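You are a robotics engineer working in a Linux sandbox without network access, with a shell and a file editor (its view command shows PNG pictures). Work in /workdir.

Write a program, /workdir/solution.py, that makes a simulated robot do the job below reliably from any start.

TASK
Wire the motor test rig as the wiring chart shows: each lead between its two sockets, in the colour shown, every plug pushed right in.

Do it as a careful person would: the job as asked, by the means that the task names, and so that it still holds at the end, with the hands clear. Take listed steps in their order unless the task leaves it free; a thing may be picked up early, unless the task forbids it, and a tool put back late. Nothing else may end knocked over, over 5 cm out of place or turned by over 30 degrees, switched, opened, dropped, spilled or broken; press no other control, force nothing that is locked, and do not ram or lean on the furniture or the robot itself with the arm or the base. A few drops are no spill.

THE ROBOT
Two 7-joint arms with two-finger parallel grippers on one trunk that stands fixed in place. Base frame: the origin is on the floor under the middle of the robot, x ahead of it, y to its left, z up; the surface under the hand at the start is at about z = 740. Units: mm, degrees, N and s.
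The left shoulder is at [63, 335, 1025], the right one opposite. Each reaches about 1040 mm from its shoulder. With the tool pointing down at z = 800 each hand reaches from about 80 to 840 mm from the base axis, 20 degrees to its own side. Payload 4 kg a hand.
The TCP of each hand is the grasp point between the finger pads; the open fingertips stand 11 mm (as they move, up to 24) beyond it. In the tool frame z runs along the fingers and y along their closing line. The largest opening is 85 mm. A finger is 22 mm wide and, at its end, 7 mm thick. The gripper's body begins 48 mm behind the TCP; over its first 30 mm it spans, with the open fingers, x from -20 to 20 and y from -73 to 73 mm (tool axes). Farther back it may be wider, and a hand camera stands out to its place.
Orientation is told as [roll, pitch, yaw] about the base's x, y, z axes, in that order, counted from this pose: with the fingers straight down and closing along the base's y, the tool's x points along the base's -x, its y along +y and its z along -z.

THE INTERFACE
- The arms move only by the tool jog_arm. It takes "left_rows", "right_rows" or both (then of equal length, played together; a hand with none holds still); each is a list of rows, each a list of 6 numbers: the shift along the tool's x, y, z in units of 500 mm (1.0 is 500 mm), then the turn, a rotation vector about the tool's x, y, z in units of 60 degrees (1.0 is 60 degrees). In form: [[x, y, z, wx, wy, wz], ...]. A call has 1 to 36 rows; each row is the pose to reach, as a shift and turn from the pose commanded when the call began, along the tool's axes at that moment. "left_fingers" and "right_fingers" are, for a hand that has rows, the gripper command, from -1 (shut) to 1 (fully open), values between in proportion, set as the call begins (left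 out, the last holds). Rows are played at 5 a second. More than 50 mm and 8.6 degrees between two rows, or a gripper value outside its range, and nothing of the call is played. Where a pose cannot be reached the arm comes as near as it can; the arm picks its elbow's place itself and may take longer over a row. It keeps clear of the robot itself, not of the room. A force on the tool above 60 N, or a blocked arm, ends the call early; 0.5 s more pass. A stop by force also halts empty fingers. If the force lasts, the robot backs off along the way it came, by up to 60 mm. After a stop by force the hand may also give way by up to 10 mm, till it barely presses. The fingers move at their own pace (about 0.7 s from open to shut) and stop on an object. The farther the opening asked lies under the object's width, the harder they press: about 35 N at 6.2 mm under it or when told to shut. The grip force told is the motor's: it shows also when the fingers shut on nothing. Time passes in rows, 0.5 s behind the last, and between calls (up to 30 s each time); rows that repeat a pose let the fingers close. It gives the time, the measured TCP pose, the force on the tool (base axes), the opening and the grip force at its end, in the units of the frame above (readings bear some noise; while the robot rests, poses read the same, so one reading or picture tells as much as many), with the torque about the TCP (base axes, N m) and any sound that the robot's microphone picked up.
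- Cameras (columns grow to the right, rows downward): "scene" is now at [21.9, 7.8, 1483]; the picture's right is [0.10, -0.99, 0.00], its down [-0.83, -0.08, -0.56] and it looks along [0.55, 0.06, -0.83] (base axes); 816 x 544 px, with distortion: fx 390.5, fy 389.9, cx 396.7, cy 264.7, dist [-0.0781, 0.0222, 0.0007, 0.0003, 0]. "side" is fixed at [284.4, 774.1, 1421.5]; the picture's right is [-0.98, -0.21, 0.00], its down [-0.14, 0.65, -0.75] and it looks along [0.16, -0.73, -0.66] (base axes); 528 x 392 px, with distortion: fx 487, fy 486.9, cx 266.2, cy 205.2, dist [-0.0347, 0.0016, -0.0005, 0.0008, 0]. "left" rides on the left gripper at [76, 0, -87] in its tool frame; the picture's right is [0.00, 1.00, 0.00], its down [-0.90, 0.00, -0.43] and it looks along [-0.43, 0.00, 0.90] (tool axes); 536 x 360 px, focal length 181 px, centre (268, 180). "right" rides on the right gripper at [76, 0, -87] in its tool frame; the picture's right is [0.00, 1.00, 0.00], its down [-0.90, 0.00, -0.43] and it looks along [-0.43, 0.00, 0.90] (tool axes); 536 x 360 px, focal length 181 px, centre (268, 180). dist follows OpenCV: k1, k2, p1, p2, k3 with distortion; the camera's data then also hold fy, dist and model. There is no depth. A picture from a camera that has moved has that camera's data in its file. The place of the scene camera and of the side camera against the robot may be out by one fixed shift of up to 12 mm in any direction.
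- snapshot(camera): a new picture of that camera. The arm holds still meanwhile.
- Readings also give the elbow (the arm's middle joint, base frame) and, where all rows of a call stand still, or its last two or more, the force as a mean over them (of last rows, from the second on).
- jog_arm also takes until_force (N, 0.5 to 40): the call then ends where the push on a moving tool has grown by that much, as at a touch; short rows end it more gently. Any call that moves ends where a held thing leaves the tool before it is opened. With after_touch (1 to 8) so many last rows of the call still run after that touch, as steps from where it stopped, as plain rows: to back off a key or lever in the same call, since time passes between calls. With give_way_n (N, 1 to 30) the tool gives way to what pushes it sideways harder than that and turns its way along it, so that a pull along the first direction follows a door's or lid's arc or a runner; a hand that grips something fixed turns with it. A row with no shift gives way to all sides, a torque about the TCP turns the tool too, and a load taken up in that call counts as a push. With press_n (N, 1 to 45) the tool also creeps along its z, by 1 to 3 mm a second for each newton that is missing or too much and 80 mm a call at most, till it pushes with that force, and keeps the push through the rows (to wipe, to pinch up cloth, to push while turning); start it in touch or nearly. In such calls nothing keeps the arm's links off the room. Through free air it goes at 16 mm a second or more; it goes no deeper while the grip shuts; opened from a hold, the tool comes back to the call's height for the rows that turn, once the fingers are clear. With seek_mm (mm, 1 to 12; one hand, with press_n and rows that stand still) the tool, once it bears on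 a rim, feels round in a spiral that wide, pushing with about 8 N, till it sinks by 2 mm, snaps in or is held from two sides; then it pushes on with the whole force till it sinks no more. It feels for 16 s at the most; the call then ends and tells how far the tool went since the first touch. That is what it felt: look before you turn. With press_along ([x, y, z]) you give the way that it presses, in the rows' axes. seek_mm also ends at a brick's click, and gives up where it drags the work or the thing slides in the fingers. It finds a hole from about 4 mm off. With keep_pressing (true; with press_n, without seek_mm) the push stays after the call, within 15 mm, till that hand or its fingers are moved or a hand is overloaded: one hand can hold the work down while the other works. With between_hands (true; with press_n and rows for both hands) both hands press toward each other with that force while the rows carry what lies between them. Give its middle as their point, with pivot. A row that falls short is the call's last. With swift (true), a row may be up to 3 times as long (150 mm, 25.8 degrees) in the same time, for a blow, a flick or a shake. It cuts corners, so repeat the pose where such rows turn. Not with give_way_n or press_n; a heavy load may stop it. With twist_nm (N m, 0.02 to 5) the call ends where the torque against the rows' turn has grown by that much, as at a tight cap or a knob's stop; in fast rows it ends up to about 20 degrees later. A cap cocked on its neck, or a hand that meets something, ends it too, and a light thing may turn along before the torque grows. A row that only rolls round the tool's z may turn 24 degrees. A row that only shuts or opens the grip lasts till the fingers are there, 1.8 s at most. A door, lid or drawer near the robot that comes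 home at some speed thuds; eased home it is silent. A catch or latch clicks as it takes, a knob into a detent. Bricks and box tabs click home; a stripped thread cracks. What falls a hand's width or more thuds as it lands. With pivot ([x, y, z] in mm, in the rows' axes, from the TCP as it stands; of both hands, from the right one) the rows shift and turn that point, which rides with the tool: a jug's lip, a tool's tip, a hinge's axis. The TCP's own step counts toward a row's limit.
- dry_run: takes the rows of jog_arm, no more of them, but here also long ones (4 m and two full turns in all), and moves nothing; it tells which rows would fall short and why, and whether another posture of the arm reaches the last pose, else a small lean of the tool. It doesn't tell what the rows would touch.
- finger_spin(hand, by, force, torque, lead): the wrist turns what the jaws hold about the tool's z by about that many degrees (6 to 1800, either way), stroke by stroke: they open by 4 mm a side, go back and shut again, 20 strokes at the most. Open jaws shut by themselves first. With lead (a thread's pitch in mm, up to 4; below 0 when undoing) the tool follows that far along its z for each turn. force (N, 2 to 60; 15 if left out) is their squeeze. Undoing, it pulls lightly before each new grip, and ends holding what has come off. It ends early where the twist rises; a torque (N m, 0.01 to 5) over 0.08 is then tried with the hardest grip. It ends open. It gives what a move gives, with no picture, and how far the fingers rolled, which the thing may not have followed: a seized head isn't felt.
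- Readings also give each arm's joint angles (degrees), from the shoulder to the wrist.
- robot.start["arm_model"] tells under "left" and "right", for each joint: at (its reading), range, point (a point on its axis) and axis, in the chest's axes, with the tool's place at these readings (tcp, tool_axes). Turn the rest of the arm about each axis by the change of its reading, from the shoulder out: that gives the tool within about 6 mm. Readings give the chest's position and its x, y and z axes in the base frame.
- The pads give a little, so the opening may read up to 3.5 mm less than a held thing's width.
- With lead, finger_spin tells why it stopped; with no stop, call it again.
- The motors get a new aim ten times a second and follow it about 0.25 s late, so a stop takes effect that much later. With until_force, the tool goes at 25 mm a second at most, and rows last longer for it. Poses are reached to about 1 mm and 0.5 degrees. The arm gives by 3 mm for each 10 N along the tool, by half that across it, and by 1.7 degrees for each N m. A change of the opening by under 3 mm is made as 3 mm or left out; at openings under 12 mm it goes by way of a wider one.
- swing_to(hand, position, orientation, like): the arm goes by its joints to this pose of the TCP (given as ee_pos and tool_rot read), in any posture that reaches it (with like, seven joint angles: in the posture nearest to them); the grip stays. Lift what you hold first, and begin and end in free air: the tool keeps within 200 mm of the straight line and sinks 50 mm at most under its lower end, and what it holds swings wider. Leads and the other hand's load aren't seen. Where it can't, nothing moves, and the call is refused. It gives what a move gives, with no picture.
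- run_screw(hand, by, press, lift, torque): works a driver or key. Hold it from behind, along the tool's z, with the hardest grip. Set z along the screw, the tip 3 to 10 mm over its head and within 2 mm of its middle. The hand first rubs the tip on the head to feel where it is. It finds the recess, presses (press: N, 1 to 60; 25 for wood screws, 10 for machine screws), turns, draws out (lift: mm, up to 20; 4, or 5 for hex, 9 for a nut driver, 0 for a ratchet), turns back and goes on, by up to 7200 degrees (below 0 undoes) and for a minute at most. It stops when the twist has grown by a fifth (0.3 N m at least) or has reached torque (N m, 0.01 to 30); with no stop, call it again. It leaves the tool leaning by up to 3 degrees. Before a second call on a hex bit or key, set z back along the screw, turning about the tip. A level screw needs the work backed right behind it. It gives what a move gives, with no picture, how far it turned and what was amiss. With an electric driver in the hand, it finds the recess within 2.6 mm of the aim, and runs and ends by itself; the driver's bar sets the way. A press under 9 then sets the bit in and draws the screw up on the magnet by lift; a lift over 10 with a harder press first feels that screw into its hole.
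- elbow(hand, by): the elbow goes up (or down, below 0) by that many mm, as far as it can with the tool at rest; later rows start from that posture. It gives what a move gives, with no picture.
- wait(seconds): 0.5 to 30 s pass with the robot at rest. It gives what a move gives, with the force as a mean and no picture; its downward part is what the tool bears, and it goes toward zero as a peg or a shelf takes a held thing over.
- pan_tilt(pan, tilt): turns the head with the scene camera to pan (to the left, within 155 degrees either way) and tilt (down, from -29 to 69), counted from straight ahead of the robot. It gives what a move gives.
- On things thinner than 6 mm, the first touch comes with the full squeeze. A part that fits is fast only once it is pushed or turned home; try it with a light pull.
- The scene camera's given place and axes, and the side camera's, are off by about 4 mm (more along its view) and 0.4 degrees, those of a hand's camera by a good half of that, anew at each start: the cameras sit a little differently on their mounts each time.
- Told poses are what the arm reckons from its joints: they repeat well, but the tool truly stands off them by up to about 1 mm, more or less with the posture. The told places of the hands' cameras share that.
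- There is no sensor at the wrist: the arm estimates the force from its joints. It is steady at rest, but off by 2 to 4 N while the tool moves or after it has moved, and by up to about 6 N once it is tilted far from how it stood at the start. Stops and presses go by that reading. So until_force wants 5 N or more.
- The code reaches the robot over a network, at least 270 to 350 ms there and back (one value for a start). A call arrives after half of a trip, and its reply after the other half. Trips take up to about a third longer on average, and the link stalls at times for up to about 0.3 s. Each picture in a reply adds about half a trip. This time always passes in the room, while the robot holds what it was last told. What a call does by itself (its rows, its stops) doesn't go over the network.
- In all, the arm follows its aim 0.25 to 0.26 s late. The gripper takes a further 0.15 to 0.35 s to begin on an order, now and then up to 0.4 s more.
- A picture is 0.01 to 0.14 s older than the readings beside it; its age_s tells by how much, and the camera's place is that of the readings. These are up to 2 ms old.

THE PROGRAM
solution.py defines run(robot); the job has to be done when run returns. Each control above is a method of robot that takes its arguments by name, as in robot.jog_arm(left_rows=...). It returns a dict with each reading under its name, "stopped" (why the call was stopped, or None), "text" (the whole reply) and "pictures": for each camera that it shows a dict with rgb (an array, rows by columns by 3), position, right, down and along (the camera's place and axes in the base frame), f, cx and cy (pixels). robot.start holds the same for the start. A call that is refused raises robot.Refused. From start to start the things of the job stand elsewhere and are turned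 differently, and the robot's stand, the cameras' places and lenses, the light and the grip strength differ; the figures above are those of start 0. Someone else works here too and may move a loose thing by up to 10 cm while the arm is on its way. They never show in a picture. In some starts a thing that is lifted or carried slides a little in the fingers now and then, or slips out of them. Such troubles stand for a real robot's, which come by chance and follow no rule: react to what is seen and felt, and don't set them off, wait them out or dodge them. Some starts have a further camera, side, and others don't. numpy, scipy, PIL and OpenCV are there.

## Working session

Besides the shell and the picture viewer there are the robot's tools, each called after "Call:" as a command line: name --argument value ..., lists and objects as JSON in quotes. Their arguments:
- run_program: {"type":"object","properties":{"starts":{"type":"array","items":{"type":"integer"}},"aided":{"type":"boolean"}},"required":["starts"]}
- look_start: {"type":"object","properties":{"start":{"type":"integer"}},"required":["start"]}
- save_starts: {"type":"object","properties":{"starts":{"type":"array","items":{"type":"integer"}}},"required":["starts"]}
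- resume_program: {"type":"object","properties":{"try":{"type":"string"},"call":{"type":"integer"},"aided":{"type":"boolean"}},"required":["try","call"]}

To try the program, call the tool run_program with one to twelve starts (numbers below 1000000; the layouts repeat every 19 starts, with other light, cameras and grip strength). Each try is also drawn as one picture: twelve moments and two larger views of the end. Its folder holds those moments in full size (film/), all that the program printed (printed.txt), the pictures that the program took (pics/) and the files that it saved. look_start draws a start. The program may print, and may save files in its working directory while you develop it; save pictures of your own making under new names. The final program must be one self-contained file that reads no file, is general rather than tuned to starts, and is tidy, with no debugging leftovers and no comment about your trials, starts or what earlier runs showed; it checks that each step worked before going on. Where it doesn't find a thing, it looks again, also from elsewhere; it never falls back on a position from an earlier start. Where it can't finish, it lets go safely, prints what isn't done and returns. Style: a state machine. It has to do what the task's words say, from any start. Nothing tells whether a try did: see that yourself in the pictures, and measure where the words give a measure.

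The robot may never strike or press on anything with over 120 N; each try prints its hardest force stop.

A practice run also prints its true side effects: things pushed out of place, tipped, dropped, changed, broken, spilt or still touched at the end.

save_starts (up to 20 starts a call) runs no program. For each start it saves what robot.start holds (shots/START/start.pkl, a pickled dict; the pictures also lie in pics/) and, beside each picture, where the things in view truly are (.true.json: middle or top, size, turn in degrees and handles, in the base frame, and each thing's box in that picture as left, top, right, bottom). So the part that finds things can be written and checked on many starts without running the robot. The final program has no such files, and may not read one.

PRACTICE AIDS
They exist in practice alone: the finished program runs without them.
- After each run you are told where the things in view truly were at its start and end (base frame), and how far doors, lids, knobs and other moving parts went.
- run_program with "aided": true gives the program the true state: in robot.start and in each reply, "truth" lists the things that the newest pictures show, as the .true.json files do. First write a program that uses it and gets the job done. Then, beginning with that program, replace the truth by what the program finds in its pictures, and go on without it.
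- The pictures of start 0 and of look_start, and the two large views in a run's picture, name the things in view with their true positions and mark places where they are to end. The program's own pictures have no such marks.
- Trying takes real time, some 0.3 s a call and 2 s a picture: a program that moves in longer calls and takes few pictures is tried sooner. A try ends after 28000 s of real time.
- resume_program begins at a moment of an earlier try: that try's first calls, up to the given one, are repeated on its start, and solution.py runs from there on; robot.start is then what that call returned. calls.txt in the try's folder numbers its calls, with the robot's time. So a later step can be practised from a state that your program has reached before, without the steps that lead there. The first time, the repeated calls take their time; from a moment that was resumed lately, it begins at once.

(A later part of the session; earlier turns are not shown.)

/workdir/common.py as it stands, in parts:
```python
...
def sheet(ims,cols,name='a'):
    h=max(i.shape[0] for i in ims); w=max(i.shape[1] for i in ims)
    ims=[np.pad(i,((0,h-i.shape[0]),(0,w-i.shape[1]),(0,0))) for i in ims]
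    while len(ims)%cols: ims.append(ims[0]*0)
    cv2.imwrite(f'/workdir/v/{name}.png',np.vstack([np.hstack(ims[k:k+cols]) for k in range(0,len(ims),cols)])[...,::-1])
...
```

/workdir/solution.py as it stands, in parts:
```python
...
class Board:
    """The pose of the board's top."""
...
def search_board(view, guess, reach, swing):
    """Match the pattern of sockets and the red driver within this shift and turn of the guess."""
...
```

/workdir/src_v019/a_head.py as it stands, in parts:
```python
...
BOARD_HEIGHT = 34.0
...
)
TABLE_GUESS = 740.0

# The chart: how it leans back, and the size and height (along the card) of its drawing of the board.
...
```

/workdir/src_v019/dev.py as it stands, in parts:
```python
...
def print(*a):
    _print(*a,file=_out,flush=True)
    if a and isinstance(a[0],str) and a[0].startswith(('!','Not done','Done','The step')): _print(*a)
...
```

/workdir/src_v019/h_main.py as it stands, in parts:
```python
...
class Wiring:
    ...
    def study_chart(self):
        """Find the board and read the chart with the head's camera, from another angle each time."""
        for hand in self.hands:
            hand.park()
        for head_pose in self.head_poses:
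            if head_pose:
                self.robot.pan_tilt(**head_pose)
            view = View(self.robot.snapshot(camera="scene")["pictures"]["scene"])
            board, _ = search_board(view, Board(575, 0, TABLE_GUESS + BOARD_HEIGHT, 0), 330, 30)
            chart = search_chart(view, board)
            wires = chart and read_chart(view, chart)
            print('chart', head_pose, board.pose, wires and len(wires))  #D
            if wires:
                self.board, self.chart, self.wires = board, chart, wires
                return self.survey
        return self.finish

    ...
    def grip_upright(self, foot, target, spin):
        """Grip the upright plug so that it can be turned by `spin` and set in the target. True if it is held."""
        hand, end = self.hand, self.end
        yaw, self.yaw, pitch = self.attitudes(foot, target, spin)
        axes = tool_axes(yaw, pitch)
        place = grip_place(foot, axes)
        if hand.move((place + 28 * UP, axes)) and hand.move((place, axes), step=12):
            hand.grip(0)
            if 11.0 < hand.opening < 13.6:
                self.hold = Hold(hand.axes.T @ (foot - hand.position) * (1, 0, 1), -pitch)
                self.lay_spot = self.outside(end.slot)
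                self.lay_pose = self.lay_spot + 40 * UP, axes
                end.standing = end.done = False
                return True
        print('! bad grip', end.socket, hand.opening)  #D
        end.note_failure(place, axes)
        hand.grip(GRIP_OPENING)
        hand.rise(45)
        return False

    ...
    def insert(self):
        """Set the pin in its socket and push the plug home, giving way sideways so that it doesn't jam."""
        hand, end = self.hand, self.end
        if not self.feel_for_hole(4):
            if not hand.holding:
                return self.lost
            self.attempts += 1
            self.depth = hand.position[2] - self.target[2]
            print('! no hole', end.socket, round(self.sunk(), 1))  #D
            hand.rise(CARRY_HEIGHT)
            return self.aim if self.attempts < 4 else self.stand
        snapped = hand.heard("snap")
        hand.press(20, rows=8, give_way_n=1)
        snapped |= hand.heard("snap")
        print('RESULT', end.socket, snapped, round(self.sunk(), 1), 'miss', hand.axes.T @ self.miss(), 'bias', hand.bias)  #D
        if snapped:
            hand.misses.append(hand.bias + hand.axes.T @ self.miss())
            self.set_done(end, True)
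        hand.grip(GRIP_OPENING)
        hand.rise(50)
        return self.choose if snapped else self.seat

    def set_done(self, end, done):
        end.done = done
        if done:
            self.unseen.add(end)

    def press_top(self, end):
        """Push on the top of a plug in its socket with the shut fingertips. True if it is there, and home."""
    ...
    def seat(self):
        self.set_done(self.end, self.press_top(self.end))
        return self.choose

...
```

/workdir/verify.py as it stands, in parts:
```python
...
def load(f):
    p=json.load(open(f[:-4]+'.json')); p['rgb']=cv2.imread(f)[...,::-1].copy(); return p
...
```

```bash
cd /workdir && python - <<'E'
def sub(p,*pairs):
    s=open(p).read()
    for old,new in pairs:
        assert s.count(old)==1,(p,old,s.count(old))
        s=s.replace(old,new)
    open(p,'w').write(s)
sub('src/a_head.py',('TABLE_GUESS = 740.0\n','TABLE_HEIGHT = 740.0            # roughly; the survey measures it\nWORK_AREA, WORK_REACH = (575.0, 0.0), 330.0     # the part of the table that is searched for the board\n'))
sub('src/h_main.py',
('search_board(view, Board(575, 0, TABLE_GUESS + BOARD_HEIGHT, 0), 330, 30)','search_board(view, Board(*WORK_AREA, TABLE_HEIGHT + BOARD_HEIGHT, 0), WORK_REACH, 30)'),
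('''                end.standing = end.done = False
''','''                end.standing = end.done = end.laid = False
                end.lies_at = None
'''),
('''            self.set_done(end, True)
''','''            self.set_done(end)
'''),
('''    def set_done(self, end, done):
        end.done = done
        if done:
            self.unseen.add(end)
''','''    def set_done(self, end):
        end.done = True
        self.unseen.add(end)
'''),
('''        self.set_done(self.end, self.press_top(self.end))
''','''        if self.press_top(self.end):
            self.set_done(self.end)
'''))
E
./mk.sh final; python -c "import solution"; awk 'length>120{print FILENAME":"FNR": "length}' solution.py; grep -c "TABLE_GUESS" solution.py; sed -n 1,68p solution.py | tail -42
```

```text
0
    ((-78, -54, -31, 31), 27, None), ((5, 51, -23, 23), 12, "red"), ((31, 47, -13, 13), 22, "black"),
    ((129, 155, 38, 118), 18, "black"), ((126, 158, -36, 4), 25, "red"), ((126, 150, -109, -85), 17, "black"),
)
TABLE_HEIGHT = 740.0            # roughly; the survey measures it
WORK_AREA, WORK_REACH = (575.0, 0.0), 330.0     # the part of the table that is searched for the board

# The chart: how it leans back, and the size and height (along the card) of its drawing of the board.
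CHART_LEAN, CHART_SCALE, CHART_RISE = 30.0, 0.995, 107.5

# The racks and the plugs.
RACK_HEIGHT, RACK_WIDTH, RACK_PITCH, RACK_SLOTS = 18.0, 20.0, 40.0, 8
PLUG_RADIUS, BODY_LENGTH, PIN_LENGTH = 6.5, 32.0, 15.0
CORD_HEIGHT = 8.0               # where the cord leaves the body, above its foot
CORD_LENGTH = 390.0
COLOURS = ("yellow", "blue", "green", "red", "black")

# The gripper.
PAD_POINT = 13.5                # where a plug's axis crosses the pads, beyond the TCP
GRIP_HEIGHT = 23.0              # and how far that lies above the foot of its body
GRIP_OPENING = 27.0
CAMERA_OFFSET = 76.0            # of a hand's camera, along the tool's x
WRIST_LENGTH = 309.5
ARM_REACH = 280.0, 712.0        # between which the wrist is at ease, from the shoulder

# The work.
HEAD_POSES = (None, dict(pan=8, tilt=50), dict(pan=-10, tilt=45), dict(pan=20, tilt=58), dict(pan=0, tilt=38))
SURVEY_POSES = (((40, 120, 130), 30, 0, 0), ((10, 30, 90), 45, 20, 0), ((30, 40, 80), 70, 0, 20),
                ((20, 175, 130), 90, 0, 0))     # (from the board, yaw, pitch, roll) for the left hand
RACK_SPOTS = (20, 170), (-30, 120), (60, 200)                   # to look down on, in the board's frame
INSPECTION_SPOTS = (-60, 45), (20, 45), (100, 45), (90, -15)
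CARRY_HEIGHT = 44.0             # of a carried plug's tip over the board
CORD_WAY = 115.0                # cords are led outward and a little toward the user, away from the free sockets
SLANT = 60.0                    # between the fingers and a plug that is taken up to be stood in the rack
LAY_WAY = 25.0                  # a plug is laid down with its pin ahead and this much outward
HAUL_PITCH = -50.0              # of a hand that holds a lead high up
UPRIGHT_SCORE = 0.3             # the least score of a standing plug
LOOSE_SCORE = 0.7               # and of a lying one, its pin included
MAX_TRIES, MAX_MISHAPS = 14, 6  # for one plug, and refused calls in all

UP = np.array([0.0, 0.0, 1.0])
TOOL_DOWN = np.diag([-1.0, 1.0, -1.0])
```

Call:
run_program --starts '[109,111,112,113,114,117,118,119,120,121,129,134]'

```text
start 109: the program ran to its end; ended at 533 s after 284 calls; force stops 0; side effects: none; picture: runs/020_start109/film.png
truly, at the start (base frame, mm): yellow lead middle [446.0, 283.0, 748.0]; yellow plug middle [426.0, 180.0, 766.0], turned 90.0 degrees; yellow plug middle [466.0, 180.0, 766.0], turned 90.0 degrees; blue lead middle [526.0, 282.0, 748.0]; blue plug middle [506.0, 180.0, 766.0], turned 90.0 degrees; blue plug middle [546.0, 180.0, 766.0], turned 90.0 degrees; black lead middle [606.0, 283.0, 748.0]; black plug middle [586.0, 180.0, 766.0], turned 90.0 degrees; black plug middle [626.0, 180.0, 766.0], turned 90.0 degrees; red lead middle [686.0, 283.0, 748.0]; red plug middle [666.0, 180.0, 766.0], turned 90.0 degrees; red plug middle [706.0, 180.0, 766.0], turned 90.0 degrees; yellow lead middle [446.0, -273.0, 748.0]; yellow plug middle [426.0, -170.0, 766.0], turned -90.0 degrees; yellow plug middle [466.0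, -170.0, 766.0], turned -90.0 degrees; blue lead middle [526.0, -273.0, 748.0]
truly, at the end (base frame, mm): yellow lead middle [458.0, 192.0, 761.0]; yellow plug middle [462.0, 95.0, 783.0], turned 113.0 degrees; yellow plug middle [514.0, 94.0, 782.0], turned 120.0 degrees; blue lead middle [460.0, 151.0, 768.0]; blue plug middle [461.0, 51.0, 783.0], turned 113.0 degrees; blue plug middle [513.0, 50.0, 783.0], turned 114.0 degrees; black lead middle [524.0, 155.0, 769.0]; black plug middle [561.0, 49.0, 783.0], turned 113.0 degrees; black plug middle [606.0, 91.0, 783.0], turned 118.0 degrees; red lead middle [599.0, 121.0, 782.0]; red plug middle [605.0, 47.0, 783.0], turned 113.0 degrees; red plug middle [604.0, -3.0, 783.0], turned 111.0 degrees; yellow lead middle [463.0, -179.0, 764.0]; yellow plug middle [457.0, -105.0, 783.0], turned -116.0 degrees; yellow plug middle [510.0, -62.0, 783.0], turned -119.0 degrees; blue lead middle [429.0, -171.0, 764.0]
Done: every lead is wired.

start 111: the program ran to its end; ended at 522 s after 284 calls; force stops 0; side effects: none; picture: runs/020_start111/film.png
truly, at the start (base frame, mm): yellow lead middle [396.0, 333.0, 748.0]; yellow plug middle [376.0, 230.0, 766.0], turned 90.0 degrees; yellow plug middle [416.0, 230.0, 766.0], turned 90.0 degrees; blue lead middle [476.0, 333.0, 748.0]; blue plug middle [456.0, 230.0, 766.0], turned 90.0 degrees; blue plug middle [496.0, 230.0, 766.0], turned 90.0 degrees; black lead middle [556.0, 333.0, 748.0]; black plug middle [536.0, 230.0, 766.0], turned 90.0 degrees; black plug middle [576.0, 230.0, 766.0], turned 90.0 degrees; red lead middle [636.0, 333.0, 748.0]; red plug middle [616.0, 230.0, 766.0], turned 90.0 degrees; red plug middle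 [656.0, 230.0, 766.0], turned 90.0 degrees; yellow lead middle [396.0, -222.0, 748.0]; yellow plug middle [376.0, -120.0, 766.0], turned -90.0 degrees; yellow plug middle [416.0, -120.0, 766.0], turned -90.0 degrees; blue lead middle [476.0, -223.0, 748.0]
truly, at the end (base frame, mm): yellow lead middle [438.0, 248.0, 761.0]; yellow plug middle [466.0, 169.0, 783.0], turned 146.0 degrees; yellow plug middle [518.0, 163.0, 783.0], turned 146.0 degrees; blue lead middle [480.0, 225.0, 767.0]; blue plug middle [462.0, 125.0, 783.0], turned 94.0 degrees; blue plug middle [513.0, 120.0, 783.0], turned 107.0 degrees; black lead middle [536.0, 225.0, 769.0]; black plug middle [561.0, 114.0, 783.0], turned 110.0 degrees; black plug middle [610.0, 153.0, 783.0], turned 114.0 degrees; red lead middle [590.0, 183.0, 783.0]; red plug middle [605.0, 110.0, 783.0], turned 110.0 degrees; red plug middle [599.0, 60.0, 783.0], turned 111.0 degrees; yellow lead middle [417.0, -92.0, 767.0]; yellow plug middle [445.0, -30.0, 783.0], turned -126.0 degrees; yellow plug middle [501.0, 8.0, 783.0], turned -123.0 degrees; blue lead middle [405.0, -89.0, 768.0]
Done: every lead is wired.

start 112: the program ran to its end; ended at 552 s after 285 calls; force stops 0; side effects: none; picture: runs/020_start112/film.png
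truly, at the start (base frame, mm): yellow lead middle [446.0, 283.0, 748.0]; yellow plug middle [426.0, 180.0, 766.0], turned 90.0 degrees; yellow plug middle [466.0, 180.0, 766.0], turned 90.0 degrees; blue lead middle [526.0, 282.0, 748.0]; blue plug middle [506.0, 180.0, 766.0], turned 90.0 degrees; blue plug middle [546.0, 180.0, 766.0], turned 90.0 degrees; black lead middle [606.0, 283.0, 748.0]; black plug middle [586.0, 180.0, 766.0], turned 90.0 degrees; black plug middle [626.0, 180.0, 766.0], turned 90.0 degrees; red lead middle [686.0, 283.0, 748.0]; red plug middle [666.0, 180.0, 766.0], turned 90.0 degrees; red plug middle [706.0, 180.0, 766.0], turned 90.0 degrees; yellow lead middle [446.0, -273.0, 748.0]; yellow plug middle [426.0, -170.0, 766.0], turned -90.0 degrees; yellow plug middle [466.0, -170.0, 766.0], turned -90.0 degrees; blue lead middle [526.0, -273.0, 748.0]
truly, at the end (base frame, mm): yellow lead middle [449.0, 208.0, 759.0]; yellow plug middle [464.0, 117.0, 783.0], turned 119.0 degrees; yellow plug middle [516.0, 116.0, 783.0], turned 135.0 degrees; blue lead middle [456.0, 172.0, 774.0]; blue plug middle [463.0, 73.0, 783.0], turned 113.0 degrees; blue plug middle [515.0, 72.0, 783.0], turned 113.0 degrees; black lead middle [531.0, 181.0, 766.0]; black plug middle [563.0, 71.0, 783.0], turned 114.0 degrees; black plug middle [608.0, 115.0, 783.0], turned 118.0 degrees; red lead middle [597.0, 143.0, 782.0]; red plug middle [607.0, 71.0, 783.0], turned 114.0 degrees; red plug middle [606.0, 21.0, 783.0], turned 115.0 degrees; yellow lead middle [454.0, -154.0, 765.0]; yellow plug middle [461.0, -83.0, 783.0], turned -115.0 degrees; yellow plug middle [513.0, -40.0, 783.0], turned -113.0 degrees; blue lead middle [439.0, -153.0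, 765.0]
Done: every lead is wired.

start 113: the program ran to its end; ended at 529 s after 286 calls; force stops 0; side effects: none; picture: runs/020_start113/film.png
truly, at the start (base frame, mm): yellow lead middle [346.0, 183.0, 748.0]; yellow plug middle [326.0, 80.0, 766.0], turned 90.0 degrees; yellow plug middle [366.0, 80.0, 766.0], turned 90.0 degrees; blue lead middle [426.0, 182.0, 748.0]; blue plug middle [406.0, 80.0, 766.0], turned 90.0 degrees; blue plug middle [446.0, 80.0, 766.0], turned 90.0 degrees; black lead middle [506.0, 183.0, 748.0]; black plug middle [486.0, 80.0, 766.0], turned 90.0 degrees; black plug middle [526.0, 80.0, 766.0], turned 90.0 degrees; red lead middle [586.0, 183.0, 748.0]; red plug middle [566.0, 80.0, 766.0], turned 90.0 degrees; red plug middle [606.0, 80.0, 766.0], turned 90.0 degrees; yellow lead middle [346.0, -373.0, 748.0]; yellow plug middle [326.0, -270.0, 766.0], turned -90.0 degrees; yellow plug middle [366.0, -270.0, 766.0], turned -90.0 degrees; blue lead middle [426.0, -373.0, 748.0]
truly, at the end (base frame, mm): yellow lead middle [371.0, 94.0, 761.0]; yellow plug middle [385.0, 3.0, 783.0], turned 127.0 degrees; yellow plug middle [437.0, 1.0, 783.0], turned 132.0 degrees; blue lead middle [376.0, 56.0, 768.0]; blue plug middle [383.0, -41.0, 783.0], turned 113.0 degrees; blue plug middle [435.0, -43.0, 783.0], turned 112.0 degrees; black lead middle [451.0, 64.0, 766.0]; black plug middle [483.0, -45.0, 783.0], turned 113.0 degrees; black plug middle [529.0, -3.0, 783.0], turned 115.0 degrees; red lead middle [514.0, 26.0, 782.0]; red plug middle [527.0, -47.0, 783.0], turned 113.0 degrees; red plug middle [525.0, -97.0, 783.0], turned 112.0 degrees; yellow lead middle [373.0, -270.0, 769.0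]; yellow plug middle [377.0, -197.0, 783.0], turned -125.0 degrees; yellow plug middle [431.0, -155.0, 783.0], turned -121.0 degrees; blue lead middle [364.0, -271.0, 764.0]
Done: every lead is wired.

start 114: the program ran to its end; ended at 550 s after 284 calls; force stops 0; side effects: none; picture: runs/020_start114/film.png
truly, at the start (base frame, mm): yellow lead middle [396.0, 383.0, 748.0]; yellow plug middle [376.0, 280.0, 766.0], turned 90.0 degrees; yellow plug middle [416.0, 280.0, 766.0], turned 90.0 degrees; blue lead middle [476.0, 383.0, 748.0]; blue plug middle [456.0, 280.0, 766.0], turned 90.0 degrees; blue plug middle [496.0, 280.0, 766.0], turned 90.0 degrees; black lead middle [556.0, 383.0, 748.0]; black plug middle [536.0, 280.0, 766.0], turned 90.0 degrees; black plug middle [576.0, 280.0, 766.0], turned 90.0 degrees; red lead middle [636.0, 383.0, 748.0]; red plug middle [616.0, 280.0, 766.0], turned 90.0 degrees; red plug middle [656.0, 280.0, 766.0], turned 90.0 degrees; yellow lead middle [396.0, -172.0, 748.0]; yellow plug middle [376.0, -70.0, 766.0], turned -90.0 degrees; yellow plug middle [416.0, -70.0, 766.0], turned -90.0 degrees; blue lead middle [476.0, -173.0, 748.0]
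truly, at the end (base frame, mm): yellow lead middle [430.0, 285.0, 768.0]; yellow plug middle [476.0, 216.0, 783.0], turned 148.0 degrees; yellow plug middle [527.0, 213.0, 783.0], turned 148.0 degrees; blue lead middle [452.0, 263.0, 774.0]; blue plug middle [473.0, 173.0, 783.0], turned 113.0 degrees; blue plug middle [525.0, 169.0, 783.0], turned 109.0 degrees; black lead middle [536.0, 271.0, 769.0]; black plug middle [573.0, 166.0, 783.0], turned 113.0 degrees; black plug middle [619.0, 207.0, 783.0], turned 121.0 degrees; red lead middle [595.0, 236.0, 782.0]; red plug middle [617.0, 164.0, 783.0], turned 114.0 degrees; red plug middle [613.0, 114.0, 783.0], turned 111.0 degrees; yellow lead middle [424.0, -37.0, 768.0]; yellow plug middle [463.0, 17.0, 783.0], turned -134.0 degrees; yellow plug middle [518.0, 58.0, 783.0], turned -128.0 degrees; blue lead middle [422.0, -41.0, 769.0]
Done: every lead is wired.

start 117: the program ran to its end; ended at 548 s after 284 calls; force stops 0; side effects: none; picture: runs/020_start117/film.png
truly, at the start (base frame, mm): yellow lead middle [446.0, 333.0, 748.0]; yellow plug middle [426.0, 230.0, 766.0], turned 90.0 degrees; yellow plug middle [466.0, 230.0, 766.0], turned 90.0 degrees; blue lead middle [526.0, 333.0, 748.0]; blue plug middle [506.0, 230.0, 766.0], turned 90.0 degrees; blue plug middle [546.0, 230.0, 766.0], turned 90.0 degrees; black lead middle [606.0, 333.0, 748.0]; black plug middle [586.0, 230.0, 766.0], turned 90.0 degrees; black plug middle [626.0, 230.0, 766.0], turned 90.0 degrees; red lead middle [686.0, 333.0, 748.0]; red plug middle [666.0, 230.0, 766.0], turned 90.0 degrees; red plug middle [706.0, 230.0, 766.0], turned 90.0 degrees; yellow lead middle [446.0, -222.0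, 748.0]; yellow plug middle [426.0, -120.0, 766.0], turned -90.0 degrees; yellow plug middle [466.0, -120.0, 766.0], turned -90.0 degrees; blue lead middle [526.0, -223.0, 748.0]
truly, at the end (base frame, mm): yellow lead middle [460.0, 217.0, 761.0]; yellow plug middle [508.0, 148.0, 783.0], turned 136.0 degrees; yellow plug middle [560.0, 151.0, 783.0], turned 142.0 degrees; blue lead middle [488.0, 198.0, 775.0]; blue plug middle [510.0, 104.0, 783.0], turned 118.0 degrees; blue plug middle [562.0, 107.0, 783.0], turned 119.0 degrees; black lead middle [567.0, 214.0, 769.0]; black plug middle [610.0, 109.0, 783.0], turned 118.0 degrees; black plug middle [652.0, 156.0, 782.0], turned 120.0 degrees; red lead middle [631.0, 183.0, 783.0]; red plug middle [654.0, 112.0, 783.0], turned 118.0 degrees; red plug middle [657.0, 62.0, 783.0], turned 119.0 degrees; yellow lead middle [495.0, -112.0, 767.0]; yellow plug middle [519.0, -52.0, 783.0], turned -142.0 degrees; yellow plug middle [568.0, -5.0, 783.0], turned -134.0 degrees; blue lead middle [497.0, -121.0, 766.0]
Done: every lead is wired.

start 118: the program ran to its end; ended at 830 s after 433 calls; force stops 0; side effects: none; picture: runs/020_start118/film.png
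truly, at the start (base frame, mm): yellow lead middle [496.0, 283.0, 748.0]; yellow plug middle [476.0, 180.0, 766.0], turned 90.0 degrees; yellow plug middle [516.0, 180.0, 766.0], turned 90.0 degrees; blue lead middle [576.0, 283.0, 748.0]; blue plug middle [556.0, 180.0, 766.0], turned 90.0 degrees; blue plug middle [596.0, 180.0, 766.0], turned 90.0 degrees; black lead middle [656.0, 283.0, 748.0]; black plug middle [636.0, 180.0, 766.0], turned 90.0 degrees; black plug middle [676.0, 180.0, 766.0], turned 90.0 degrees; red lead middle [736.0, 283.0, 748.0]; red plug middle [716.0, 180.0, 766.0], turned 90.0 degrees; red plug middle [756.0, 180.0, 766.0], turned 90.0 degrees; yellow lead middle [496.0, -272.0, 748.0]; yellow plug middle [476.0, -170.0, 766.0], turned -90.0 degrees; yellow plug middle [516.0, -170.0, 766.0], turned -90.0 degrees; blue lead middle [576.0, -273.0, 748.0]
truly, at the end (base frame, mm): yellow lead middle [541.0, 190.0, 763.0]; yellow plug middle [552.0, 113.0, 783.0], turned 142.0 degrees; yellow plug middle [604.0, 112.0, 783.0], turned 144.0 degrees; blue lead middle [546.0, 167.0, 773.0]; blue plug middle [551.0, 69.0, 783.0], turned 116.0 degrees; blue plug middle [603.0, 67.0, 783.0], turned 111.0 degrees; black lead middle [621.0, 177.0, 767.0]; black plug middle [651.0, 66.0, 783.0], turned 114.0 degrees; black plug middle [696.0, 109.0, 783.0], turned 112.0 degrees; red lead middle [676.0, 137.0, 783.0]; red plug middle [695.0, 65.0, 783.0], turned 115.0 degrees; red plug middle [694.0, 15.0, 783.0], turned 115.0 degrees; yellow lead middle [517.0, -147.0, 767.0]; yellow plug middle [547.0, -87.0, 783.0], turned -131.0 degrees; yellow plug middle [600.0, -44.0, 783.0], turned -120.0 degrees; blue lead middle [510.0, -147.0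, 767.0]
Done: every lead is wired.

start 119: the program ran to its end; ended at 547 s after 286 calls; force stops 0; side effects: none; picture: runs/020_start119/film.png
truly, at the start (base frame, mm): yellow lead middle [396.0, 383.0, 748.0]; yellow plug middle [376.0, 280.0, 766.0], turned 90.0 degrees; yellow plug middle [416.0, 280.0, 766.0], turned 90.0 degrees; blue lead middle [476.0, 383.0, 748.0]; blue plug middle [456.0, 280.0, 766.0], turned 90.0 degrees; blue plug middle [496.0, 280.0, 766.0], turned 90.0 degrees; black lead middle [556.0, 383.0, 748.0]; black plug middle [536.0, 280.0, 766.0], turned 90.0 degrees; black plug middle [576.0, 280.0, 766.0], turned 90.0 degrees; red lead middle [636.0, 383.0, 748.0]; red plug middle [616.0, 280.0, 766.0], turned 90.0 degrees; red plug middle [656.0, 280.0, 766.0], turned 90.0 degrees; yellow lead middle [396.0, -172.0, 748.0]; yellow plug middle [376.0, -70.0, 766.0], turned -90.0 degrees; yellow plug middle [416.0, -70.0, 766.0], turned -90.0 degrees; blue lead middle [476.0, -173.0, 748.0]
truly, at the end (base frame, mm): yellow lead middle [382.0, 292.0, 758.0]; yellow plug middle [397.0, 197.0, 783.0], turned 120.0 degrees; yellow plug middle [449.0, 202.0, 783.0], turned 121.0 degrees; blue lead middle [388.0, 253.0, 773.0]; blue plug middle [402.0, 153.0, 783.0], turned 119.0 degrees; blue plug middle [453.0, 159.0, 783.0], turned 121.0 degrees; black lead middle [463.0, 274.0, 765.0]; black plug middle [501.0, 164.0, 783.0], turned 121.0 degrees; black plug middle [540.0, 212.0, 783.0], turned 120.0 degrees; red lead middle [532.0, 240.0, 783.0]; red plug middle [545.0, 168.0, 783.0], turned 120.0 degrees; red plug middle [550.0, 119.0, 783.0], turned 122.0 degrees; yellow lead middle [422.0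, -74.0, 766.0]; yellow plug middle [418.0, -2.0, 782.0], turned -121.0 degrees; yellow plug middle [465.0, 47.0, 783.0], turned -113.0 degrees; blue lead middle [393.0, -69.0, 766.0]
Done: every lead is wired.

start 120: the program ran to its end; ended at 537 s after 285 calls; force stops 0; side effects: none; picture: runs/020_start120/film.png
truly, at the start (base frame, mm): yellow lead middle [496.0, 283.0, 748.0]; yellow plug middle [476.0, 180.0, 766.0], turned 90.0 degrees; yellow plug middle [516.0, 180.0, 766.0], turned 90.0 degrees; blue lead middle [576.0, 282.0, 748.0]; blue plug middle [556.0, 180.0, 766.0], turned 90.0 degrees; blue plug middle [596.0, 180.0, 766.0], turned 90.0 degrees; black lead middle [656.0, 283.0, 748.0]; black plug middle [636.0, 180.0, 766.0], turned 90.0 degrees; black plug middle [676.0, 180.0, 766.0], turned 90.0 degrees; red lead middle [736.0, 283.0, 748.0]; red plug middle [716.0, 180.0, 766.0], turned 90.0 degrees; red plug middle [756.0, 180.0, 766.0], turned 90.0 degrees; yellow lead middle [496.0, -273.0, 748.0]; yellow plug middle [476.0, -170.0, 766.0], turned -90.0 degrees; yellow plug middle [516.0, -170.0, 766.0], turned -90.0 degrees; blue lead middle [576.0, -273.0, 748.0]
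truly, at the end (base frame, mm): yellow lead middle [502.0, 199.0, 760.0]; yellow plug middle [511.0, 102.0, 783.0], turned 117.0 degrees; yellow plug middle [562.0, 104.0, 783.0], turned 123.0 degrees; blue lead middle [501.0, 157.0, 774.0]; blue plug middle [513.0, 58.0, 783.0], turned 118.0 degrees; blue plug middle [564.0, 60.0, 783.0], turned 116.0 degrees; black lead middle [579.0, 173.0, 765.0]; black plug middle [612.0, 63.0, 783.0], turned 118.0 degrees; black plug middle [654.0, 109.0, 783.0], turned 118.0 degrees; red lead middle [643.0, 137.0, 782.0]; red plug middle [656.0, 65.0, 782.0], turned 117.0 degrees; red plug middle [659.0, 15.0, 783.0], turned 118.0 degrees; yellow lead middle [523.0, -172.0, 768.0]; yellow plug middle [520.0, -98.0, 783.0], turned -120.0 degrees; yellow plug middle [570.0, -51.0, 783.0], turned -110.0 degrees; blue lead middle [513.0, -173.0, 764.0]
Done: every lead is wired.

start 121: the program ran to its end; ended at 554 s after 287 calls; force stops 0; side effects: none; picture: runs/020_start121/film.png
truly, at the start (base frame, mm): yellow lead middle [496.0, 333.0, 748.0]; yellow plug middle [476.0, 230.0, 766.0], turned 90.0 degrees; yellow plug middle [516.0, 230.0, 766.0], turned 90.0 degrees; blue lead middle [576.0, 333.0, 748.0]; blue plug middle [556.0, 230.0, 766.0], turned 90.0 degrees; blue plug middle [596.0, 230.0, 766.0], turned 90.0 degrees; black lead middle [656.0, 333.0, 748.0]; black plug middle [636.0, 230.0, 766.0], turned 90.0 degrees; black plug middle [676.0, 230.0, 766.0], turned 90.0 degrees; red lead middle [736.0, 333.0, 748.0]; red plug middle [716.0, 230.0, 766.0], turned 90.0 degrees; red plug middle [756.0, 230.0, 766.0], turned 90.0 degrees; yellow lead middle [496.0, -222.0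, 748.0]; yellow plug middle [476.0, -120.0, 766.0], turned -90.0 degrees; yellow plug middle [516.0, -120.0, 766.0], turned -90.0 degrees; blue lead middle [576.0, -223.0, 748.0]
truly, at the end (base frame, mm): yellow lead middle [518.0, 249.0, 761.0]; yellow plug middle [548.0, 169.0, 783.0], turned 138.0 degrees; yellow plug middle [600.0, 164.0, 783.0], turned 140.0 degrees; blue lead middle [534.0, 221.0, 775.0]; blue plug middle [544.0, 125.0, 783.0], turned 111.0 degrees; blue plug middle [596.0, 120.0, 783.0], turned 113.0 degrees; black lead middle [614.0, 224.0, 768.0]; black plug middle [643.0, 115.0, 783.0], turned 113.0 degrees; black plug middle [691.0, 155.0, 783.0], turned 113.0 degrees; red lead middle [675.0, 185.0, 782.0]; red plug middle [687.0, 111.0, 782.0], turned 110.0 degrees; red plug middle [682.0, 61.0, 783.0], turned 108.0 degrees; yellow lead middle [510.0, -98.0, 765.0]; yellow plug middle [529.0, -30.0, 783.0], turned -119.0 degrees; yellow plug middle [585.0, 9.0, 783.0], turned -119.0 degrees; blue lead middle [499.0, -97.0, 766.0]
Done: every lead is wired.

start 129: the program ran to its end; ended at 718 s after 354 calls; force stops 0; side effects: none; picture: runs/020_start129/film.png
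truly, at the start (base frame, mm): yellow lead middle [446.0, 233.0, 748.0]; yellow plug middle [426.0, 130.0, 766.0], turned 90.0 degrees; yellow plug middle [466.0, 130.0, 766.0], turned 90.0 degrees; blue lead middle [526.0, 233.0, 748.0]; blue plug middle [506.0, 130.0, 766.0], turned 90.0 degrees; blue plug middle [546.0, 130.0, 766.0], turned 90.0 degrees; black lead middle [606.0, 233.0, 748.0]; black plug middle [586.0, 130.0, 766.0], turned 90.0 degrees; black plug middle [626.0, 130.0, 766.0], turned 90.0 degrees; red lead middle [642.0, 193.0, 755.0]; red plug middle [660.0, 106.0, 746.0], turned -120.0 degrees; red plug middle [706.0, 130.0, 766.0], turned 90.0 degrees; yellow lead middle [446.0, -322.0, 748.0]; yellow plug middle [426.0, -220.0, 766.0], turned -90.0 degrees; yellow plug middle [466.0, -220.0, 766.0], turned -90.0 degrees; blue lead middle [526.0, -323.0, 748.0]
truly, at the end (base frame, mm): yellow lead middle [441.0, 127.0, 761.0]; yellow plug middle [469.0, 41.0, 783.0], turned 116.0 degrees; yellow plug middle [521.0, 41.0, 783.0], turned 124.0 degrees; blue lead middle [451.0, 90.0, 767.0]; blue plug middle [469.0, -3.0, 783.0], turned 115.0 degrees; blue plug middle [521.0, -3.0, 783.0], turned 115.0 degrees; black lead middle [540.0, 110.0, 768.0]; black plug middle [569.0, -2.0, 783.0], turned 116.0 degrees; black plug middle [613.0, 42.0, 782.0], turned 114.0 degrees; red lead middle [656.0, 38.0, 777.0]; red plug middle [613.0, -2.0, 783.0], turned 119.0 degrees; red plug middle [614.0, -52.0, 783.0], turned 116.0 degrees; yellow lead middle [471.0, -231.0, 764.0]; yellow plug middle [470.0, -159.0, 783.0], turned -125.0 degrees; yellow plug middle [522.0, -115.0, 783.0], turned -119.0 degrees; blue lead middle [439.0, -223.0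, 764.0]
Done: every lead is wired.

start 134: the program ran to its end; ended at 1163 s after 574 calls; force stops 0; side effects: none; picture: runs/020_start134/film.png
truly, at the start (base frame, mm): yellow lead middle [546.0, 183.0, 748.0]; yellow plug middle [526.0, 80.0, 766.0], turned 90.0 degrees; yellow plug middle [566.0, 80.0, 766.0], turned 90.0 degrees; blue lead middle [626.0, 183.0, 748.0]; blue plug middle [606.0, 80.0, 766.0], turned 90.0 degrees; blue plug middle [646.0, 80.0, 766.0], turned 90.0 degrees; black lead middle [706.0, 183.0, 748.0]; black plug middle [686.0, 80.0, 766.0], turned 90.0 degrees; black plug middle [726.0, 80.0, 766.0], turned 90.0 degrees; red lead middle [786.0, 183.0, 748.0]; red plug middle [766.0, 80.0, 766.0], turned 90.0 degrees; red plug middle [806.0, 80.0, 766.0], turned 90.0 degrees; yellow lead middle [546.0, -372.0, 748.0]; yellow plug middle [526.0, -270.0, 766.0], turned -90.0 degrees; yellow plug middle [566.0, -270.0, 766.0], turned -90.0 degrees; blue lead middle [626.0, -373.0, 748.0]
truly, at the end (base frame, mm): yellow lead middle [561.0, 95.0, 761.0]; yellow plug middle [584.0, 7.0, 783.0], turned 129.0 degrees; yellow plug middle [636.0, 7.0, 783.0], turned 133.0 degrees; blue lead middle [571.0, 60.0, 775.0]; blue plug middle [584.0, -37.0, 783.0], turned 117.0 degrees; blue plug middle [636.0, -37.0, 783.0], turned 115.0 degrees; black lead middle [648.0, 71.0, 768.0]; black plug middle [684.0, -37.0, 783.0], turned 117.0 degrees; black plug middle [728.0, 7.0, 782.0], turned 115.0 degrees; red lead middle [706.0, 33.0, 783.0]; red plug middle [728.0, -37.0, 783.0], turned 115.0 degrees; red plug middle [728.0, -87.0, 783.0], turned 127.0 degrees; yellow lead middle [581.0, -264.0, 764.0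]; yellow plug middle [584.0, -193.0, 783.0], turned -126.0 degrees; yellow plug middle [636.0, -149.0, 783.0], turned -120.0 degrees; blue lead middle [571.0, -267.0, 765.0]
Done: every lead is wired.
```

```bash
cd /workdir && cp solution.py solution_v020.py && cp -r src src_v020 && python verify.py 020
```

```text
020_start109 rise mm [-1.8, 0.1, -1.2, -0.9, -1.7, -0.4, -1.9, -0.2, -0.1, -0.7, -0.8, -0.5, -1.1, 0.1, 0.2, -1.3] min score 0.64
020_start111 rise mm [-1.2, -0.2, -0.3, -1.7, -1.3, -0.9, -1.8, -0.9, -0.2, 0.0, -0.2, 0.1, -0.6, 0.5, -0.4, -0.7] min score 0.59
020_start112 rise mm [-1.4, 0.9, 5.5, -1.5, -1.7, -0.1, -2.0, -0.5, -0.3, -0.5, -0.6, -0.3, -0.6, -0.3, -0.7, -0.7] min score 0.56
020_start113 rise mm [-1.5, 0.5, -0.3, -0.7, -1.4, -0.3, -1.3, -0.4, -0.4, -0.6, -1.3, -0.7, -1.0, -0.6, -0.8, -1.2] min score 0.60
020_start114 rise mm [-1.6, 0.7, -0.5, -1.3, -1.5, -0.4, -0.3, -0.6, -0.1, -0.4, -0.4, -0.2, -0.5, 0.2, -0.1, 0.3] min score 0.52
020_start117 rise mm [-1.4, 0.3, -0.6, -1.8, -1.6, -0.3, -1.7, -0.6, -0.7, -0.8, -1.0, -0.5, -1.0, 0.0, -0.3, -0.7] min score 0.55
020_start118 rise mm [9.9, 8.2, 4.8, 9.7, 9.0, 8.2, 8.6, 6.1, -0.0, -0.6, -0.2, -0.2, -1.2, -0.3, -0.7, -1.1] min score -0.02
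020_start119 rise mm [-1.7, 1.4, -0.2, -1.6, -0.8, -0.3, -1.8, -0.4, 0.1, -0.4, -0.7, -0.2, -0.8, -0.3, -0.7, -0.9] min score 0.56
020_start120 rise mm [-2.2, 1.4, -0.5, -1.2, -2.3, -0.2, -2.2, -0.8, 0.2, -0.2, -0.1, -0.1, -0.4, -0.3, -0.6, -0.9] min score 0.53
020_start121 rise mm [-1.6, 0.1, -1.1, -1.0, -1.0, -0.3, -1.7, -0.7, -0.7, -0.6, 0.1, -0.6, -1.1, -0.4, -0.5, -1.6] min score 0.61
020_start129 rise mm [-0.9, 0.7, 3.5, -0.6, -0.4, -0.0, -0.9, -0.8, -0.4, -0.5, -0.6, -0.4, -0.9, 0.0, -0.4, -0.9] min score 0.62
020_start134 rise mm [0.7, -0.5, -2.9, -1.1, -1.0, -0.2, -1.6, -0.5, -0.3, -0.4, -0.1, -0.8, -1.3, -0.3, -0.6, -1.4] min score 0.58
```

View /workdir/v/a.png

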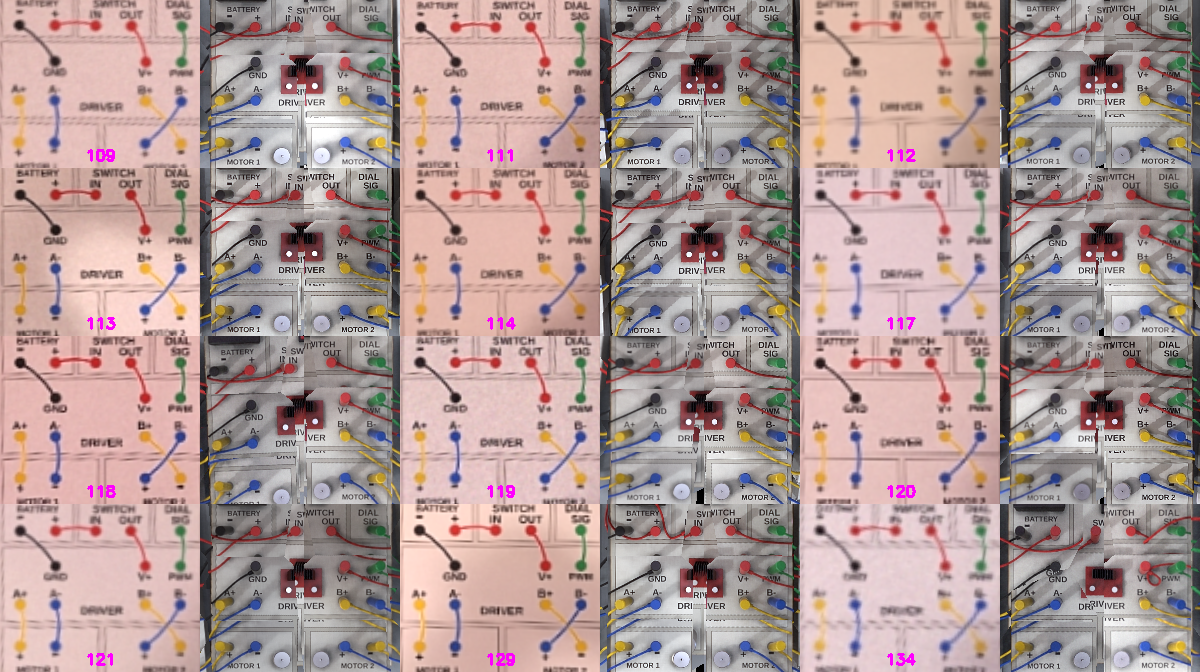

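```bash
cd /workdir && cat > seq.py.txt <<'E'
E
rm seq.py.txt; cat > pseq.py <<'E'
import sys,glob,json,numpy as np
run=sys.argv[1]; out=[]
for f in sorted(glob.glob(f'runs/{run}/pics/*.json')):
    n=f.split('/')[-1][:-5]
    if n.startswith('000') or (len(sys.argv)>2 and sys.argv[2] not in n): continue
    p=json.load(open(f)); out.append('%s:%d,%d,%d'%(n[:3]+n[4],*p['position']))
print(' '.join(out))
E
python pseq.py 020_start118; echo; python pseq.py 020_start134 right
```

```text
007s:28,0,1490 010l:579,78,991 012l:594,10,971 015l:600,-11,934 017l:629,110,990 018l:629,110,990 021l:448,126,926 027l:533,40,956 030l:534,42,923 040l:487,127,926 047l:594,34,956 049l:594,35,922 060l:527,128,926 069l:507,180,930 071l:547,119,926 077l:590,-3,958 080l:585,-1,922 089l:544,57,931 092l:626,55,930 094l:705,52,931 096l:693,-6,931 112l:562,110,930 115l:651,111,931 117l:518,154,931 119l:627,155,930 121l:738,155,931 124l:582,87,932 126l:636,42,931 128l:682,86,932 130l:519,281,931 141l:484,228,939 152l:467,178,932 154l:488,127,926 160l:550,61,956 162l:549,62,923 171l:568,127,926 177l:567,2,956 179l:587,36,948 183l:586,34,990 186l:590,41,958 192l:548,180,931 194l:569,127,927 197l:561,67,931 199l:650,67,931 201l:518,156,931 203l:628,155,931 205l:736,155,931 207l:568,75,931 210l:621,29,931 212l:667,75,931 214l:598,280,930 226l:557,230,934 237l:550,180,931 239l:567,127,927 244l:567,2,957 246l:566,3,922 259l:607,127,926 265l:614,1,957 267l:613,2,922 275l:648,128,926 281l:659,44,957 283l:658,45,922 292l:687,128,926 297l:656,1,957 299l:658,1,922 308l:700,139,918 313l:614,-5,947 315l:612,-4,914 324l:545,58,931 326l:625,57,931 328l:705,54,932 330l:694,-6,930 335r:578,-70,990 337r:582,11,971 339r:590,30,937 342r:622,-85,991 343r:622,-85,991 345r:447,-116,926 350r:512,-20,955 352r:511,-21,921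 361r:487,-117,926 366r:563,20,955 368r:562,20,922 376r:526,-117,925 382r:515,23,956 384r:512,21,921 397r:567,-116,925 402r:566,-21,954 404r:563,-21,921 412r:607,-116,925 418r:613,-22,955 420r:611,-23,921 428r:647,-116,925 433r:656,-22,955 435r:655,-25,922 444r:687,-117,924 449r:614,20,956 451r:612,19,921 460r:745,-100,916 465r:609,-17,947 467r:609,-19,912 475r:543,-31,929 477r:622,-33,930 479r:703,-36,930 481r:693,25,929

180r:612,-176,990 182r:620,-98,966 184r:633,-66,929 186r:656,-198,987 187r:656,-198,987 190r:641,-151,930 192r:731,-149,929 194r:568,-248,929 196r:677,-248,930 199r:764,-247,930 201r:694,-247,930 203r:749,-201,930 205r:764,-246,930 207r:755,-370,930 222r:497,-220,926 228r:556,-126,956 230r:555,-125,922 238r:536,-220,925 244r:601,-85,955 246r:598,-85,921 255r:577,-220,926 260r:549,-85,956 262r:548,-86,922 271r:617,-220,925 276r:600,-129,956 279r:599,-129,922 287r:658,-219,925 293r:649,-130,956 295r:648,-130,920 303r:697,-220,926 309r:704,-122,955 311r:703,-124,921 319r:646,-428,929 321r:702,-383,930 323r:744,-428,930 326r:567,-357,929 328r:678,-358,930 330r:757,-354,931 332r:652,-352,929 334r:707,-306,929 336r:753,-352,930 338r:755,-371,930 350r:641,-159,930 352r:731,-151,929 354r:652,-352,931 356r:707,-306,930 358r:752,-352,930 360r:755,-370,930 372r:643,-160,930 374r:730,-150,929 377r:631,-356,929 379r:686,-310,930 381r:731,-355,930 383r:756,-370,930 385r:738,-233,907 392r:640,-150,930 394r:731,-151,930 397r:587,-345,929 399r:641,-300,929 401r:686,-346,930 403r:756,-372,930 405r:738,-232,906 418r:727,-225,906 426r:685,-373,930 428r:740,-327,930 430r:756,-368,930 432r:755,-370,930 444r:726,-322,932 451r:717,-272,930 453r:756,-207,921 458r:621,-95,946 460r:620,-95,912 473r:739,-232,907 478r:699,-263,942 480r:698,-263,942 484r:695,-264,950 486r:694,-264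,950 490r:692,-263,957 492r:691,-263,957 497r:690,-264,965 499r:689,-264,965 505r:835,-283,1020 510r:834,-282,1021 515r:835,-282,1021 529r:750,-369,931 531r:762,-321,930 533r:757,-356,930 535r:756,-362,930 537r:637,-150,929 539r:655,-98,941 552r:648,-85,955 554r:648,-86,921 563r:686,-370,930 565r:740,-324,930 567r:756,-364,930 569r:757,-363,930 584r:619,-410,929 586r:675,-365,930 588r:719,-409,930 590r:757,-363,931 600r:731,-317,937 607r:718,-272,931 609r:756,-208,921 615r:643,-108,942 617r:643,-109,909 625r:578,-140,930 627r:659,-140,929 629r:738,-139,930 631r:729,-80,930
```

```bash
cd /workdir && cat > pv.py <<'E'
import sys,glob,cv2,numpy as np
from common import sheet
ims=[]
for a in sys.argv[3:]:
    f=glob.glob(f'runs/{sys.argv[1]}/pics/{int(a):03d}_*.png')[0]; im=cv2.imread(f)[20:290,88:448,::-1]
    im=np.clip(im*min(1.8,235/np.percentile(im,99)),0,255).astype(np.uint8); im=cv2.resize(im,None,fx=5/6,fy=5/6,interpolation=cv2.INTER_AREA); cv2.putText(im,a,(4,16),0,.55,(0,255,255),2); ims.append(im)
sheet(ims,int(sys.argv[2]))
E
python pv.py 020_start118 4 10 60 69 71 77 80 89 124 177 179 183 186
```

```text
(no output)
```

View /workdir/v/a.png

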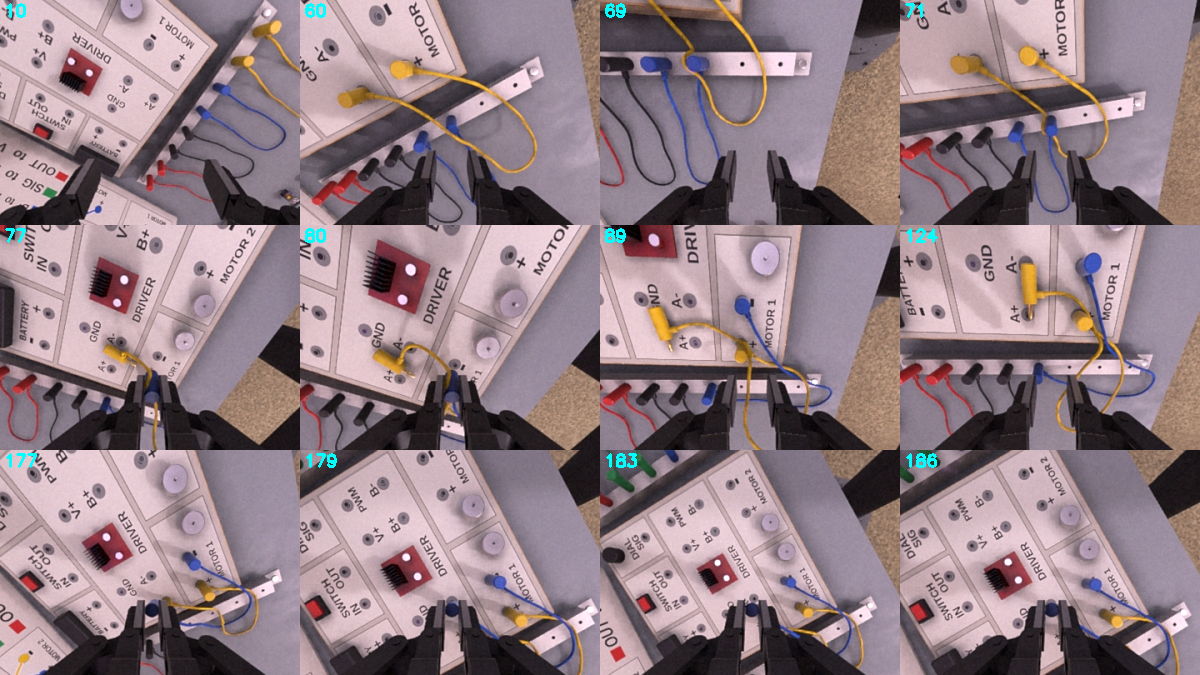

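```bash
cd /workdir && sed -e 's/\[20:290,88:448,::-1\]/[130:270,198:338,::-1]/; s/fx=5\/6,fy=5\/6,interpolation=cv2.INTER_AREA/fx=1.7,fy=1.7,interpolation=cv2.INTER_CUBIC/' pv.py > pz.py; python pz.py 020_start118 5 160 177 179 183 186 && cp v/a.png v/b.png && python pv.py 020_start134 4 201 319 332 354 377 397 426 444 478 505 529 539 && python -c "
import cv2,numpy as np
a=cv2.imread('v/a.png');b=cv2.imread('v/b.png');b=np.pad(b,((0,0),(0,a.shape[1]-b.shape[1]),(0,0)));cv2.imwrite('v/a.png',np.vstack([b,a]))"; python - <<'E'
import json
for i in (160,177,179,183,186):
    p=json.load(open(f'/workdir/runs/020_start118/pics/{i}_left.json')); print(i,p['position'],p['along'])
E
```

```text
160 [550.8, 61.1, 956.8] [0.3286, 0.2875, -0.8997]
177 [567.0, 2.6, 956.1] [0.224, 0.3714, -0.9011]
179 [587.2, 36.6, 948.4] [0.0485, 0.0727, -0.9962]
183 [586.2, 34.1, 990.6] [0.0561, 0.0621, -0.9965]
186 [590.5, 41.6, 958.1] [0.01, 0.0247, -0.9996]
```

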